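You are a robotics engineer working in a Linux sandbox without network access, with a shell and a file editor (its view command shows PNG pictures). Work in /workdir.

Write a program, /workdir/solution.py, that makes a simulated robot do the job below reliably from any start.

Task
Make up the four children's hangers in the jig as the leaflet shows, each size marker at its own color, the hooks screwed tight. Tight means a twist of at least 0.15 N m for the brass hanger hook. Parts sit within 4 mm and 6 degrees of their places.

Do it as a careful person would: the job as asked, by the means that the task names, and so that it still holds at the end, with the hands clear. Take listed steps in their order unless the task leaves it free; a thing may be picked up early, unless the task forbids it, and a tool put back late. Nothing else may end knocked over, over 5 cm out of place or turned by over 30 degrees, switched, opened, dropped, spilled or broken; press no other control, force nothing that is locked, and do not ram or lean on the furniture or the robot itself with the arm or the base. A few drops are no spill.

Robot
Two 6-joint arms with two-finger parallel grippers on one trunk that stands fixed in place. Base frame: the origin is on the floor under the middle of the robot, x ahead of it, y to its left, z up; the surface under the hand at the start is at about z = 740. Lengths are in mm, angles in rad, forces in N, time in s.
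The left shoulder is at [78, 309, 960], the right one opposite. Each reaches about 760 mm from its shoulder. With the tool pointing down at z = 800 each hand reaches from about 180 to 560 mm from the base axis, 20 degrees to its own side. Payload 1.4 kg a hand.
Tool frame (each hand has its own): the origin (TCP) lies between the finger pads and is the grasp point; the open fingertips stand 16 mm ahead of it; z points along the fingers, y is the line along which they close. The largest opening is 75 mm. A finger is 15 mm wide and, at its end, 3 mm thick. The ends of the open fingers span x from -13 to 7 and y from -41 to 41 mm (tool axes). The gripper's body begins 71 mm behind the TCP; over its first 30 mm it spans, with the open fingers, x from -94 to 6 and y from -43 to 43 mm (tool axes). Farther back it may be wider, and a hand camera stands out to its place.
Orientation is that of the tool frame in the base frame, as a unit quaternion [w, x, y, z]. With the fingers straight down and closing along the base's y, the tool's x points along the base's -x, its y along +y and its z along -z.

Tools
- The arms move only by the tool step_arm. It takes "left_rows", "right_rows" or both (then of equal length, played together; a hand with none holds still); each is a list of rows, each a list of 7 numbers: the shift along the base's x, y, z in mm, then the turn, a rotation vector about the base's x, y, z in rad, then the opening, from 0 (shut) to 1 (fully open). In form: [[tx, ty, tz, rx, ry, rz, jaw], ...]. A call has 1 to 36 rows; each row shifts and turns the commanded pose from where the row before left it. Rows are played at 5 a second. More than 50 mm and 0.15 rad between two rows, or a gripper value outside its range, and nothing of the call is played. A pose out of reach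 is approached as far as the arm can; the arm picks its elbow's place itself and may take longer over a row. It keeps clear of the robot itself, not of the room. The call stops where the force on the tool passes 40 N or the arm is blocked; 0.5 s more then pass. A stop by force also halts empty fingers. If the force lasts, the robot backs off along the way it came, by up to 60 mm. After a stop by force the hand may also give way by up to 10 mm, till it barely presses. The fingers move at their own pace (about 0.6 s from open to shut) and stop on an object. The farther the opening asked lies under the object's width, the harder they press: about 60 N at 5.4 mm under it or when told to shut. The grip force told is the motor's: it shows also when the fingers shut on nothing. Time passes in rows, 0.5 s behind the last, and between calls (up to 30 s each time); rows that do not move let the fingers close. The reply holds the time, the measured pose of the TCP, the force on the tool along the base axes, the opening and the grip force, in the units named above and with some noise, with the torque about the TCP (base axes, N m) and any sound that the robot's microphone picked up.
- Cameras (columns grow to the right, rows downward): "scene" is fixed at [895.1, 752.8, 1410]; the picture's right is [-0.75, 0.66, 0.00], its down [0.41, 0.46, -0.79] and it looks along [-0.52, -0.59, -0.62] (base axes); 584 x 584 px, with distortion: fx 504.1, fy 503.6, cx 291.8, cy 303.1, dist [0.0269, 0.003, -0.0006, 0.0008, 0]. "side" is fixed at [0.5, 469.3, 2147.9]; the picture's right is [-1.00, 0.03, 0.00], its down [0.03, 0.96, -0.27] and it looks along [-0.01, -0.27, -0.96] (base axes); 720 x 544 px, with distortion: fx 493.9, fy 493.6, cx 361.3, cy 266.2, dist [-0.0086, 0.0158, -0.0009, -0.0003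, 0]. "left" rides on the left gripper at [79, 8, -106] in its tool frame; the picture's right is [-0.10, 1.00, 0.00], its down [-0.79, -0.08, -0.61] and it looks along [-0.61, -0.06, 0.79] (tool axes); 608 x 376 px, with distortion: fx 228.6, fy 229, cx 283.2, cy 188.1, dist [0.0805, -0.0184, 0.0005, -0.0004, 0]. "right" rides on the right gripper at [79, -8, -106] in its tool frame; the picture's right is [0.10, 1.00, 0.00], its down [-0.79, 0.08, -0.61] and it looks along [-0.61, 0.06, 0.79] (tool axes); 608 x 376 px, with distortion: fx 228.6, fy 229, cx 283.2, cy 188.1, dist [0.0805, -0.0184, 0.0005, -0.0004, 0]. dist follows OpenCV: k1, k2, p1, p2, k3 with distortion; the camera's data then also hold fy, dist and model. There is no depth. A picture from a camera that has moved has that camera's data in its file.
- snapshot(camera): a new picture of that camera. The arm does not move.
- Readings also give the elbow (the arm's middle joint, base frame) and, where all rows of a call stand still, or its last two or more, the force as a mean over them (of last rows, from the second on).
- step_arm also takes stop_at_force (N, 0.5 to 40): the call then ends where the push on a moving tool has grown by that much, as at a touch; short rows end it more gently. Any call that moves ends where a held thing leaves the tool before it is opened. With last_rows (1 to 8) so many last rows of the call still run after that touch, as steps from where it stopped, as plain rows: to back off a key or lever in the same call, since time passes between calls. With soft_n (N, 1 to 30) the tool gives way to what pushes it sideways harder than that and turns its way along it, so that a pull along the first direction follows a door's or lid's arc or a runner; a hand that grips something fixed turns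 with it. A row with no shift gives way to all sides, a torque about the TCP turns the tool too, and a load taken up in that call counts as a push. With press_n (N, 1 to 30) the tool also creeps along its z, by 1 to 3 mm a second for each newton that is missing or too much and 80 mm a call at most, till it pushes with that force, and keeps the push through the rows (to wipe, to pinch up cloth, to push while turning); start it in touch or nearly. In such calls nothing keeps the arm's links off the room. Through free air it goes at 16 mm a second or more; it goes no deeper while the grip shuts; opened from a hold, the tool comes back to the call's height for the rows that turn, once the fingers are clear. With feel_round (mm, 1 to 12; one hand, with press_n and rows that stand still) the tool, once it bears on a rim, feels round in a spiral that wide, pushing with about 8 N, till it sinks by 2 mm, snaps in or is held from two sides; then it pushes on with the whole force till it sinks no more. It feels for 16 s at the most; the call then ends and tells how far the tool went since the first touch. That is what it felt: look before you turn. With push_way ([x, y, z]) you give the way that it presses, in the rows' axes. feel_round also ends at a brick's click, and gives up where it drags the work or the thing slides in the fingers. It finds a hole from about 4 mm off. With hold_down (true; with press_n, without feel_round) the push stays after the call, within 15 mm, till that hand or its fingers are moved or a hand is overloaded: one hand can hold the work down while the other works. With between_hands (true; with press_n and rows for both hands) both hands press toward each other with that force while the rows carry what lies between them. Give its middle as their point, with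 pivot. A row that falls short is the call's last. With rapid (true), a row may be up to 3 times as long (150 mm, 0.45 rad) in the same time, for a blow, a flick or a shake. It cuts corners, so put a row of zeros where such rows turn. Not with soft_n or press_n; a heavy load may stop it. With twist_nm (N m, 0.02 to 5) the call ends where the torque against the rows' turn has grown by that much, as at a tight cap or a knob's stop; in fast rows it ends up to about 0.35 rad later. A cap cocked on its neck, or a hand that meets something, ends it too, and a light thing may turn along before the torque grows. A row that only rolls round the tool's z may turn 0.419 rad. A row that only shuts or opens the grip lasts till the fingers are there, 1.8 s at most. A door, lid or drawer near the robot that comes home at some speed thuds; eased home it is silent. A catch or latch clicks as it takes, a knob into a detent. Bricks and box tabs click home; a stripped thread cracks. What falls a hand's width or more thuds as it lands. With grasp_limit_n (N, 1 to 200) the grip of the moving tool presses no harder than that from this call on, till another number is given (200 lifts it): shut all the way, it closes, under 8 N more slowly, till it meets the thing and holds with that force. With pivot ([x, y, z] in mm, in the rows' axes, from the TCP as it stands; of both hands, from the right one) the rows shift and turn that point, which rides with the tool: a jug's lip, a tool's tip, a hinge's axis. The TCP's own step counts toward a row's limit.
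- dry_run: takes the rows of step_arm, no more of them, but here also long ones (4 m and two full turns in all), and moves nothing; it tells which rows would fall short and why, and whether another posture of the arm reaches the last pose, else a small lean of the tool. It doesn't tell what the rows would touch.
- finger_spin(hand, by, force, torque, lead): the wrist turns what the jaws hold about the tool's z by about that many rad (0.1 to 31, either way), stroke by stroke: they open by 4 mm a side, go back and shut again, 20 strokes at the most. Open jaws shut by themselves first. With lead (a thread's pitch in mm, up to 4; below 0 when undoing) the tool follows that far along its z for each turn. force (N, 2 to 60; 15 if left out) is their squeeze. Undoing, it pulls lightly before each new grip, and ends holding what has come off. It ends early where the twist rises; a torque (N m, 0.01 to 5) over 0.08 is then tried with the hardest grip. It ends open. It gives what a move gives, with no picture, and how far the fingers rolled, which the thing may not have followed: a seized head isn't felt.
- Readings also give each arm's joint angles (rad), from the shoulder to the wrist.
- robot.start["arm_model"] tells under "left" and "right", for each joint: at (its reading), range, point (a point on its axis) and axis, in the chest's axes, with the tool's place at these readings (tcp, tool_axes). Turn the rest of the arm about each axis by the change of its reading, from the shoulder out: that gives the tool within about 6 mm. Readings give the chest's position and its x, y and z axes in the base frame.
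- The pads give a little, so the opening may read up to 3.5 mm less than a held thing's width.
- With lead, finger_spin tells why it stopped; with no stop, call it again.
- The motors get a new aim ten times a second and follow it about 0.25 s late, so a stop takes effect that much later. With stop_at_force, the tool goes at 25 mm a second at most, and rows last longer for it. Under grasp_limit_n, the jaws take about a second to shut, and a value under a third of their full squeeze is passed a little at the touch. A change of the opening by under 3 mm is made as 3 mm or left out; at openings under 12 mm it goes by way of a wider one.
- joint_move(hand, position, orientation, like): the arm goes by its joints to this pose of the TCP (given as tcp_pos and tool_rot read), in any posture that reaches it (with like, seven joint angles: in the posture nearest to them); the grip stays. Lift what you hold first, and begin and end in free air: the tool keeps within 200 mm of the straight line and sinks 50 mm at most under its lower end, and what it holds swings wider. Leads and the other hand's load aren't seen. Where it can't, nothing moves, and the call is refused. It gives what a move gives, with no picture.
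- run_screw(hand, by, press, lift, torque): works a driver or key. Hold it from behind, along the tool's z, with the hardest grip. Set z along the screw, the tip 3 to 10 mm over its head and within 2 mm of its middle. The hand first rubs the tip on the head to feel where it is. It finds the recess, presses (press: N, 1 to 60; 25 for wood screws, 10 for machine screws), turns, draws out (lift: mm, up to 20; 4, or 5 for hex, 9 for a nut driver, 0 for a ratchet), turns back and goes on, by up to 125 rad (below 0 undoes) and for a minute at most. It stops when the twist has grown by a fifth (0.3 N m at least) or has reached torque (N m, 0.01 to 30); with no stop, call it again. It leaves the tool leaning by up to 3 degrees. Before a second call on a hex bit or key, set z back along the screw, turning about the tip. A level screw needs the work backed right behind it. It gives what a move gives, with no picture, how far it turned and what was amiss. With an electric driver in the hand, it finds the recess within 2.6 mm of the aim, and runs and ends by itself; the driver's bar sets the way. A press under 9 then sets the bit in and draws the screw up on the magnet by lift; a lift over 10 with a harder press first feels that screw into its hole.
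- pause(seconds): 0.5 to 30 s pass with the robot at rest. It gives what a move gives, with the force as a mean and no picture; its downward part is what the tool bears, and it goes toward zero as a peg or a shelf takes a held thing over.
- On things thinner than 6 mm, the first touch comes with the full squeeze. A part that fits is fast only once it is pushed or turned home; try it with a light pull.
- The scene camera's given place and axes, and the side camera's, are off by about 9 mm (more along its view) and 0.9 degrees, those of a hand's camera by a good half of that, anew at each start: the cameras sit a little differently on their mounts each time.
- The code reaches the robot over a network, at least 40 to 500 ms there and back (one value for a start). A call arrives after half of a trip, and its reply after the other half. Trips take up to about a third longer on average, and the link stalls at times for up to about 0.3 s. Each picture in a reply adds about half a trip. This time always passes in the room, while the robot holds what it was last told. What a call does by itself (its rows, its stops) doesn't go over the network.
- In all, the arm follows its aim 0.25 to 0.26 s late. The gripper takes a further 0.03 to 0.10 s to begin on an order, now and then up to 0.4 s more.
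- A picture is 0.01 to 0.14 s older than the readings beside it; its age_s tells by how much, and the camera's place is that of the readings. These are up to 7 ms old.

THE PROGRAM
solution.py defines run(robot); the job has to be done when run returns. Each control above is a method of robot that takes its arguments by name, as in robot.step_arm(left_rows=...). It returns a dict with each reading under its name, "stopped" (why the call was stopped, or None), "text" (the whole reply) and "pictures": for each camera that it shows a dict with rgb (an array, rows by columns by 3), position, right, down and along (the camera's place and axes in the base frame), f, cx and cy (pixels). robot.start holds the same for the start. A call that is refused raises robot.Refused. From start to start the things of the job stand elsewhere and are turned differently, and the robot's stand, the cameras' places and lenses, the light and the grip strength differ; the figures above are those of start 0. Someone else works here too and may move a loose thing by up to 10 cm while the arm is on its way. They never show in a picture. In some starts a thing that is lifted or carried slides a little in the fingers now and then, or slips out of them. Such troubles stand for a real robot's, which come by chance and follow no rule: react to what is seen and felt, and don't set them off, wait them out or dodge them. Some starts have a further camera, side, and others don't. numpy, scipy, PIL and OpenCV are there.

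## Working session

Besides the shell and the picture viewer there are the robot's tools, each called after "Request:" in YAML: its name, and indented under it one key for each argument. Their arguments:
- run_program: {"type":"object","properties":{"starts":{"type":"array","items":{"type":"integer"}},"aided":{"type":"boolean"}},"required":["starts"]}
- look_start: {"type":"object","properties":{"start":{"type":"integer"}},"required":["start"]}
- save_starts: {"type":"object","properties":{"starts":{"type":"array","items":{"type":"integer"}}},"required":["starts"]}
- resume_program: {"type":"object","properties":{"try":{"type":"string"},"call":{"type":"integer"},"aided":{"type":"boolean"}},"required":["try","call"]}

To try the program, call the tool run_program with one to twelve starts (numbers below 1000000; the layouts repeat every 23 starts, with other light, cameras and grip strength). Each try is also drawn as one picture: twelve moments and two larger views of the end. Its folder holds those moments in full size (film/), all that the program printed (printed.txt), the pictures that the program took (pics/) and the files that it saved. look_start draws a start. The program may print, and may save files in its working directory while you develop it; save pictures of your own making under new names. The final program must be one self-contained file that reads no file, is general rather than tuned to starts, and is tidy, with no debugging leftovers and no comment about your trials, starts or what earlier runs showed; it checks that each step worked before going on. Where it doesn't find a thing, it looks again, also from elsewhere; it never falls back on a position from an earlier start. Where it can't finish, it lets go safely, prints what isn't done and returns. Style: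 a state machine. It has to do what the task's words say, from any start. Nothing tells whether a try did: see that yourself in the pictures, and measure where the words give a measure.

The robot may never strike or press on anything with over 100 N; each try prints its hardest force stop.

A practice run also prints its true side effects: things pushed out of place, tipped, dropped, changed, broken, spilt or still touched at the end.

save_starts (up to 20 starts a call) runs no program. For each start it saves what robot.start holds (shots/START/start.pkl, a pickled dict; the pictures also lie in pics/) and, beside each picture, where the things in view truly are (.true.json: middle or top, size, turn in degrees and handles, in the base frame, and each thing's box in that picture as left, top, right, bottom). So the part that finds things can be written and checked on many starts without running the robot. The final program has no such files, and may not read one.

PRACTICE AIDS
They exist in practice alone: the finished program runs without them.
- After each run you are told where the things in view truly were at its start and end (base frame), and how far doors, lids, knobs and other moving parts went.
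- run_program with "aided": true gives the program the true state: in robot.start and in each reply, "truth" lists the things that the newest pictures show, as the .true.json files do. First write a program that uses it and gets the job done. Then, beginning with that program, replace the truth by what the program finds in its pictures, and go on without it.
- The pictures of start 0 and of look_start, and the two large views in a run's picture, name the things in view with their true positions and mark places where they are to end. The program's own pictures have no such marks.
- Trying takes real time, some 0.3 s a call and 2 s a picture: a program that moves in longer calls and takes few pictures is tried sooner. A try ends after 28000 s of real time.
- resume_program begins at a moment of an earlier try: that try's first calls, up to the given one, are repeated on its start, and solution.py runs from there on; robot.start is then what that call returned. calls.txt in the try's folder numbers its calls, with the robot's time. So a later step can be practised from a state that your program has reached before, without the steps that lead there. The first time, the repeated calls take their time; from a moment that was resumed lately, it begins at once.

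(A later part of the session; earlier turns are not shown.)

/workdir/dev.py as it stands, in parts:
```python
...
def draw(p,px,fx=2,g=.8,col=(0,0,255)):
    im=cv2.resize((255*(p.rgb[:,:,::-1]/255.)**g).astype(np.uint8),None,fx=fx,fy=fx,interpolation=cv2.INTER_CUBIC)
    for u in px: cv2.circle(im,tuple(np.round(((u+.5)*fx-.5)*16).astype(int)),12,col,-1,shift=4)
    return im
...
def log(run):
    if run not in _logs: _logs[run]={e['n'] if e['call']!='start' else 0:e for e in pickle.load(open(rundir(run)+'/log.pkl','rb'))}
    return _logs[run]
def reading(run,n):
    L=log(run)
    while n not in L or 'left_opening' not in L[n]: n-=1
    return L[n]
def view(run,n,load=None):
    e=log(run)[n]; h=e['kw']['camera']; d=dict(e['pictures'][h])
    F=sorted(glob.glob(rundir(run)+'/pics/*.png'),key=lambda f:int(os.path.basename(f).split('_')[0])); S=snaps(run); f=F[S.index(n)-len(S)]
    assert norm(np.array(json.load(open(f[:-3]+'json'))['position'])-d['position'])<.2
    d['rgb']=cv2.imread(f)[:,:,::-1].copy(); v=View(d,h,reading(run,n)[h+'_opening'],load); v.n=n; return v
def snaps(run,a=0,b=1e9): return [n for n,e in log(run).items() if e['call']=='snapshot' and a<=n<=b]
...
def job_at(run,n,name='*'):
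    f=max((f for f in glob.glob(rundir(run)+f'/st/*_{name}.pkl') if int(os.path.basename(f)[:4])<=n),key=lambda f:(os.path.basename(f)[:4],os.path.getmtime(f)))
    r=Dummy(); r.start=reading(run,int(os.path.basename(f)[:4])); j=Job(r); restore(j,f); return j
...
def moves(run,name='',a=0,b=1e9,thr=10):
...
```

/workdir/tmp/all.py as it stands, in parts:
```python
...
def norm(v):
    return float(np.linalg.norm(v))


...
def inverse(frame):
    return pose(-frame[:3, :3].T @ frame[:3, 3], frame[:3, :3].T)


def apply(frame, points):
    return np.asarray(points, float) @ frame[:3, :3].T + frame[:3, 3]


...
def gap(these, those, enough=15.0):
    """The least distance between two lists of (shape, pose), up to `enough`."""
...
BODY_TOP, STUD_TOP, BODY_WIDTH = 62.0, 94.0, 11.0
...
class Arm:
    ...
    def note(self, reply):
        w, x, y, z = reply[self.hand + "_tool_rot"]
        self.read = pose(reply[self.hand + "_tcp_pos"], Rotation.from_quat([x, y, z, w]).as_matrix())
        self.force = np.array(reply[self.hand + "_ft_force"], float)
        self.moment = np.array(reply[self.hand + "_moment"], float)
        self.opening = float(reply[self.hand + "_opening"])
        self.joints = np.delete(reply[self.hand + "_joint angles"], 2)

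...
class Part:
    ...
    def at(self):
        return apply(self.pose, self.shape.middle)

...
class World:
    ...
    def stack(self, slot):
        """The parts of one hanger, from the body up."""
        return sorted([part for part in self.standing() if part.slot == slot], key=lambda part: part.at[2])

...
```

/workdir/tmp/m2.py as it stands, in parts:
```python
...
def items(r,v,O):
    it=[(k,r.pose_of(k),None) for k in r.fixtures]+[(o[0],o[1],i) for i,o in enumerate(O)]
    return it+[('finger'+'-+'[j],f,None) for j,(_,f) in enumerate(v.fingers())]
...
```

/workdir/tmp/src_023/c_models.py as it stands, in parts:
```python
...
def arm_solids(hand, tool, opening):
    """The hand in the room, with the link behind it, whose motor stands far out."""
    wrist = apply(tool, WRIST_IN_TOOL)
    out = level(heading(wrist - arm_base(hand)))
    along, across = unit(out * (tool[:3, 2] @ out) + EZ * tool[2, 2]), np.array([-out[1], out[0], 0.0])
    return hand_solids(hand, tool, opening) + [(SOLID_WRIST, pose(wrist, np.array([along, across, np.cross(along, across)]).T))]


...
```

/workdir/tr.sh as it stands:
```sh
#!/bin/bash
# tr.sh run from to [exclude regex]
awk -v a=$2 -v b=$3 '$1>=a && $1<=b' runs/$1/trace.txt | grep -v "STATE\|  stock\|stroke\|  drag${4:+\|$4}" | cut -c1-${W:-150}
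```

```bash
cd /workdir; W=160 ./tr.sh 023_start20 490 602 "merits\|again\|grasp\|load" | head -40;  W=160 ./tr.sh 023_start20 665 760 "merits\|again\|grasp\|load" | head -24; cat > tmp/h1.py <<'E'
from dev import *
r='023_start20'
print([(n,reading(r,n)['left_opening']) for n in (610,628)],BODY_WIDTH)
moves(r,'hanger',300,800,3)
ims=[cv2.resize(draw(view(r,n),[],1),None,fx=1,fy=1) for n in (snaps(r,590,602)[-2:]+snaps(r,603,610)[:1]+snaps(r,655,659)[-1:])]
cv2.imwrite('tmp/o.png',np.vstack([np.hstack(ims[:2]),np.hstack(ims[2:])]))
E
SRC=tmp/src_023 python3 -c "exec(open('tmp/h1.py').read())"
```

```text
 492    feel 4.00 1.70 5.20
 492   hop [-2. 0.] 1.70 [ 0.7 -0.2] [ 0.6 -1.3 4.1]
 497    feel 4.00 1.96 6.00
 497   hop [1. 1.7] 1.96 [-2. -1.5] [ 3.1 -0.5 6.8]
 502    feel 4.00 1.94 2.60
 503    feel 7.00 3.04 4.80
 504    feel 11.00 8.72 3.90
 505    feel 16.00 11.01 9.60
 505   hop [-1. -1.7] 11.01 [1. 2.] [ 1.5 -1.2 9.8]
 511    feel 4.00 4.60 0.40
 512    feel 7.00 6.87 1.00
 513    feel 11.00 10.88 2.60
 514    feel 16.00 11.67 7.00
 514   hop [-1. 1.7] 11.67 [-1.1 -1.4] [ 1.8 -0.9 6.9]
 518    feel 4.00 2.04 1.80
 519    feel 7.00 5.23 1.70
 520    feel 11.00 9.24 0.70
 521    feel 16.00 12.02 11.50
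 521   hop [ 1. -1.7] 12.02 [0.5 2.7] [ 3.2 -1.1 10.5]
 527   on stud ring 0.12 [-0.5 0.3 -0.8]
 527   hanger 3 0.58 moved [-10. 12.8 0.6] off [-15.5 -0.7 1.4 0.3 -7. 0.2]
 527   on stud ring 0.17 [-0.3 0.2 5.4]
 540 seen mat ({mat:0.89} {jig:0.68 rack:0.98 mat:0.89} {jig:0.88 mat:0.91}) [0.1 0. 0. 0. 0. 0. ]
 602 == ring 3 3
 602 straighten 3 [-60.5 0. 43.5] [ 0.1 -0.1 -1. ]
 665   found ring 0.90 [337.7 74.7 811.7] 19
 665 == ring 3 7
 670 pick left ring [337.6 75.1 811.6] 19 1.00 [-0.1 0.2 -1. ] 52.00
 681 set down ring [307. -6.2 756.5] [ 0.1 -0.1 -1. ] 0
 690 == ring 3 8
 694 pick left ring [310.9 -11.4 744.6] 0 0.00 [ 0. 0. -1.] 52.00
 709   close 3 0.77 None
 712    feel 4.00 2.96 1.20
 713    feel 7.00 6.47 0.10
 714    feel 11.00 10.77 0.50
 715    feel 16.00 15.07 0.40
 716    feel 31.90 31.36 0.80
 716   hop [0 0] 31.36 [-0.8 -0.8] [ 0. -0.2 1. ]
 722   on stud ring 0.92 [-1.1 -0.1 -0.4]
 722   hanger 3 0.92 moved [-1. 1.1 -0.1] off [-9.7 -0.4 0.9 0.2 -4.1 0.1]
 722   on stud ring 0.93 [-0. 0.1 -0.4]
 722 == pink 0 1
 727 pick left pink [ 411.6 -120.8 756.1] 0 2.00 [ 0.2 -0.2 -0.9] 36.80
 741   close 0 0.86 0.85
 747    feel 4.00 4.06 0.20
 748    feel 7.00 6.66 -1.30
 749    feel 11.00 10.67 0.10
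 750    feel 16.00 16.30 -0.20
 751    feel 22.90 23.02 0.20
[(610, 21.8), (628, 21.4)] 11.0
343 hanger body [310. 126. 804.] -56.0 4
401 hanger body [308. 129. 804.] -56.0 6
594 brass hanger hook [ 501. -213.  753.] -127.0 95
```

View /workdir/tmp/o.png

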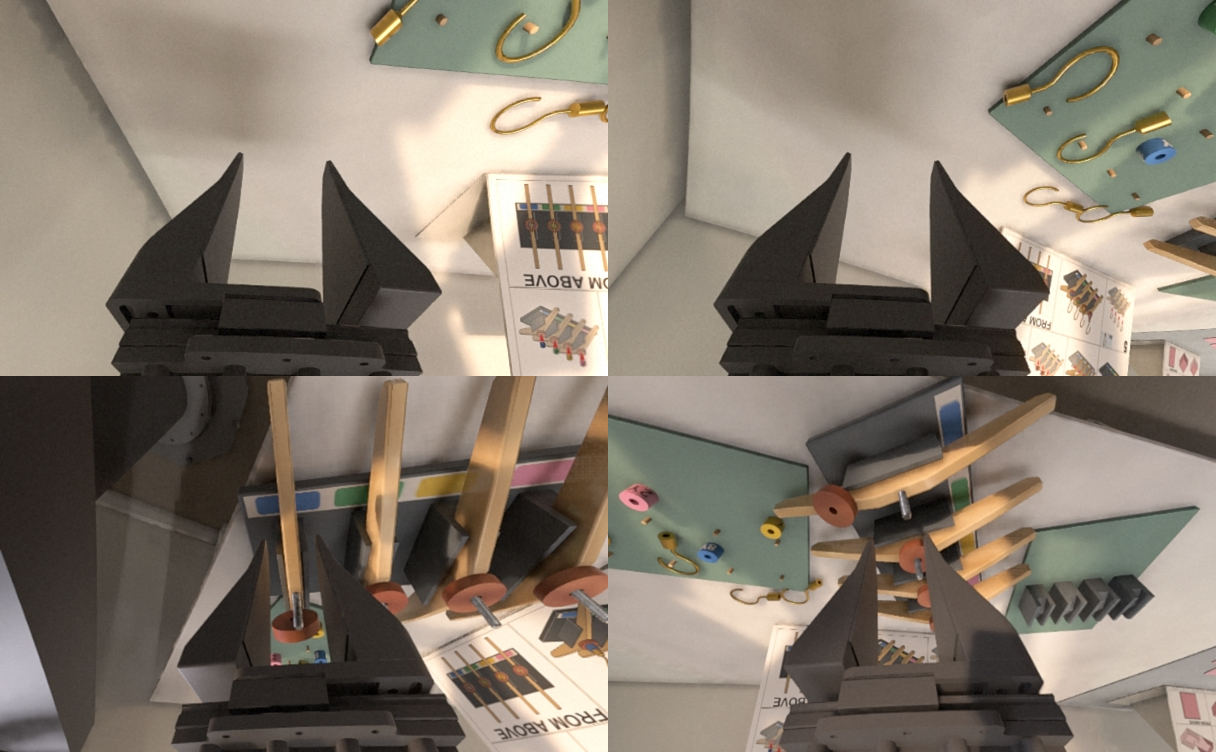

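```bash
cd /workdir; W=150 ./tr.sh 023_start20 300 492 "merits\|again\|grasp\|load\|feel\|on stud" | grep "hanger 3\|close 3\|== ring 3\|hop\|SETB\|body 3" | tail -12; sed -n '1,/^def start_hook/p' src/l_mount.py | sed '/^def straighten/,/^    back_off(arm)/d'
```

```text
 307   hop [0 0] 30.55 [0.1 0.4] [ 0.4 1.1 -0.4]
 368   hop [0 0] 29.52 [ 0.3 -0.2] [-0.5 0.1 0.3]
 423   hop [0 0] 31.35 [0.7 0.8] [-0.2 -0.9 1. ]
 429 == ring 3 1
 456 == ring 3 2
 473   close 3 0.77 None
 479   hop [0 0] 1.59 [-0.6 0.8] [ 0.4 -1.3 4.8]
 486   hop [2. 0.] 1.50 [-1.3 1.6] [ 1.8 -2. 7.5]
 492   hop [-2. 0.] 1.70 [ 0.7 -0.2] [ 0.6 -1.3 4.1]


# ======================================================================================
# Putting a hanger together
# ======================================================================================

# Heights of the parts' origins over the body's foot when they are home.
SEATS = {"body": 0.0, "ring": BODY_TOP + 4.2, **dict.fromkeys(COLOURS, BODY_TOP + 16.7), "hook": BODY_TOP + 24.8}
HOPS = [(0, 0)] + [tuple(level(angle * DEG)[:2] * radius) for radius, angles in (
    (2.0, (0, 180, 60, 240, 120, 300)), (3.7, (0, 180, 30, 210, 150, 330, 90, 270, 60, 240, 120, 300))) for angle in angles]
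TWIST = 0.27
IN_SLOT = np.array([4, 4, 2, 3 * DEG, 3 * DEG, 2 * DEG])
ROCKED = np.array([8, 8, 4, 5 * DEG, 5 * DEG, 2 * DEG])


def as_one(parts):
    """Parts as one shape, and its pose."""
    frame = parts[0].pose
    return Group([(part.shape, inverse(frame) @ part.pose) for part in parts]), frame


def measure_hanger(world, slot, views, spread=IN_SLOT):
    """Move a hanger to where the views show it. Gives the share of its edges that agree."""
    parts, screens = world.stack(slot), world.solids(world.stack(slot))
    shape, before = as_one(parts)
    frame, agreed = best_fit(shape, before, views, spread, screens, (3, 2, 2))
    if agreed < 0.55 and len(views) > 1:
        starts = [nudge(before, np.r_[2 * rock, 0, 0, 0, rock * DEG, 0]) for rock in (-12, -8, -4, 4, 8, 12)]
        rocked = max((best_fit(shape, start, views, ROCKED, screens, (3, 2, 2)) for start in starts), key=lambda result: result[1])
        frame, agreed = rocked if rocked[1] > agreed + 0.15 else (frame, agreed)
    if agreed > 0.35:
        for part in parts:
            part.put(frame @ inverse(before) @ part.pose)
    trace("  hanger", slot, agreed, "moved", apply(frame, EZ * STUD_TOP) - apply(before, EZ * STUD_TOP), "off", slot_error(world, slot) / [1, 1, 1, DEG, DEG, DEG])
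    return agreed


def confirms_hanger(world, slot, view):
    """Whether a close view shows the hanger, and the discs on it, where they are believed to be."""
    parts, screens = world.stack(slot), world.solids(world.stack(slot))
    shape, before = as_one(parts)
    frame, agreed = fit(shape, before, [view], IN_SLOT / 8, screens, (3, 2, 2))
    for part in parts if (agreed or 0) > 0.35 else []:
        part.put(frame @ inverse(before) @ part.pose)
    on_top = fit(*as_one(parts[1:3]), [view], IN_SLOT / 8, screens, (2, 2))[1] if parts[1:] else None
    trace("  close", slot, agreed, on_top)
    return (agreed or 0) > 0.3 and (on_top is None or on_top > 0.3)


def is_askew(world, slot, length, angle):
    error = slot_error(world, slot)
    return norm(error[:3]) > length or norm(error[3:]) > angle * DEG


def slot_error(world, slot):
    """How the hanger is off its place, at the height of the stud's tip."""
    body = world.stack(slot)[0].pose
    place = max(slot_poses(world, slot), key=lambda frame: frame[:3, 0] @ body[:3, 0])
    return difference(place @ pose(EZ * STUD_TOP), body @ pose(EZ * STUD_TOP))


def look_at_hanger(arm, slot, sides=(-55, 0, 55)):
    return look_round(arm, apply(slot_poses(arm.world, slot)[0], EZ * 70), 185.0, sides)


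def hold_over(arm, slot, height, doubtful=False):
    """Bring the held part over its place and measure it there. Gives the pose at which it is to meet that place.

    When in doubt, or when things do not show where they should, the jig and the hanger are measured anew first."""
    world, kind = arm.world, arm.held.kind

    def base():
        return world.fixture("jig") if kind == "body" else world.stack(slot)[0].pose

    for _ in range(3):
        if doubtful:
            back_off(arm, 25.0)
            find_again(arm, "jig")
            if kind != "body" and (measure_hanger(world, slot, look_at_hanger(arm, slot)) < 0.35 or is_askew(world, slot, 8.0, 5.0)):
                break
        planned = mounting_pose(arm, kind, arm.hold, slot)
        if planned is None:
            break
        local = inverse(base()) @ planned @ arm.hold
        arm.travel(shifted(planned, EZ * height))
        view = look_at_load(arm)
        doubtful = view.seen.get("jig", 1) < 0.25 if kind == "body" else not confirms_hanger(world, slot, view)
        tool = base() @ local @ inverse(arm.hold)
        if not doubtful and apart(tool, planned)[1] < 5 * DEG:
            return tool
    for part in world.stack(slot):
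        part.done = False
    raise Setback("the %s cannot be brought to its place" % kind)


def hop_to(arm, tool, hop, height):
    """Stand still over a pose, off it by so much toward the camera and to the side."""
    toward = unit(tool[:3, 0] * (1, 1, 0))
    above = shifted(tool, toward * hop[0] + np.cross(EZ, toward) * hop[1] + EZ * height)
    arm.line(above)
    arm.settle(above, 0.45)


def sink(arm, tool, depth):
    """Aim so far under the pose. Gives how far under it the hand has got."""
    arm.push(EZ * (tool[2, 3] - depth - arm.aim[2, 3]), 3.0, rest=1)
    return tool[2, 3] - arm.tool[2, 3]


def feel_down(arm, tool, depths):
    """Sink to these depths under a pose, one by one, until something bears the hand. Gives how far it has got."""
    idle = arm.force[2]
    for depth in depths:
        reached = sink(arm, tool, depth)
        trace("   feel", depth, reached, arm.force[2] - idle)
        if depth - reached > min(4.5, 0.8 * depth) or arm.force[2] - idle > 5.0:
            break
    return reached


def lower_into_slot(arm, tool):
    near = shifted(tool, EZ * 4)
    arm.line(near, 5.0)
    arm.settle(near, 0.5, 3)
    depth = sink(arm, tool, 2.0)
    trace("  seated", arm.tool[:3, 3] - tool[:3, 3], arm.force)
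    return depth


def seat_body(arm, slot):
    tool = hold_over(arm, slot, 48.0)
    for aside in (0, 2, -2, 4, -4):
        hop_to(arm, tool, (0, aside), 31.0)
        if sink(arm, tool, -18.0) > -22.0:
            lower_into_slot(arm, tool)
            let_go(arm, "jig", slot)
            return back_off(arm, 50.0)
        arm.push(EZ * 13)
    raise Setback("the body does not go into its slot")


def thread_disc(arm, slot):
    """Feel for the stud with the disc's hole, and slide the disc down it."""
    kind = arm.held.kind
    for again, hops in enumerate((HOPS[:7], HOPS)):
        tool = hold_over(arm, slot, 32.0, again)
        for hop in hops:
            hop_to(arm, tool, hop, 2.5)
            depth = feel_down(arm, tool, (4.0, 7.0, 11.0, 16.0, STUD_TOP + SHAPES[kind].high[2] - SEATS[kind] - 0.5))
            trace("  hop", np.array(hop), depth, arm.tool[:2, 3] - tool[:2, 3], arm.force)
            if depth > 12.0:
                let_go(arm, "jig", slot, 12.0)
                return back_off(arm)
            sink(arm, tool, -4.0)
        sink(arm, tool, -15.0)
    raise Setback("the %s does not go onto the stud" % kind)


def lifts_hanger(arm, slot):
    """Raise the held hook a little and see whether the hanger's discs come along, as they do once the thread has taken."""
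    before = arm.look()
    arm.push(EZ * (arm.tool[2, 3] + 11.0 - arm.aim[2, 3]), 4.0, rest=1)
    after = arm.look()
    arm.rig.refresh([before, after])
    before.mask_gripper(3)
    marks = before.visible(*as_one(arm.world.stack(slot)[1:]))
    if len(marks) < 12:
        return False
    points = np.vstack([marks.at + marks.out * offset for offset in (-2.5, -1.2, 1.2, 2.5)])
    colours = before.sample(before.smooth, before.project(points))

    def mismatch(pixels):
        return min(np.abs(after.sample(after.smooth, pixels + shift) - colours).mean() for shift in itertools.product((-2, -1, 0, 1, 2), repeat=2))

    trace("  lift test", after.tool[2, 3] - before.tool[2, 3], mismatch(before.project(points)), mismatch(after.project(points)))
    return mismatch(before.project(points)) < 0.85 * mismatch(after.project(points))


def start_hook(arm, slot):
```

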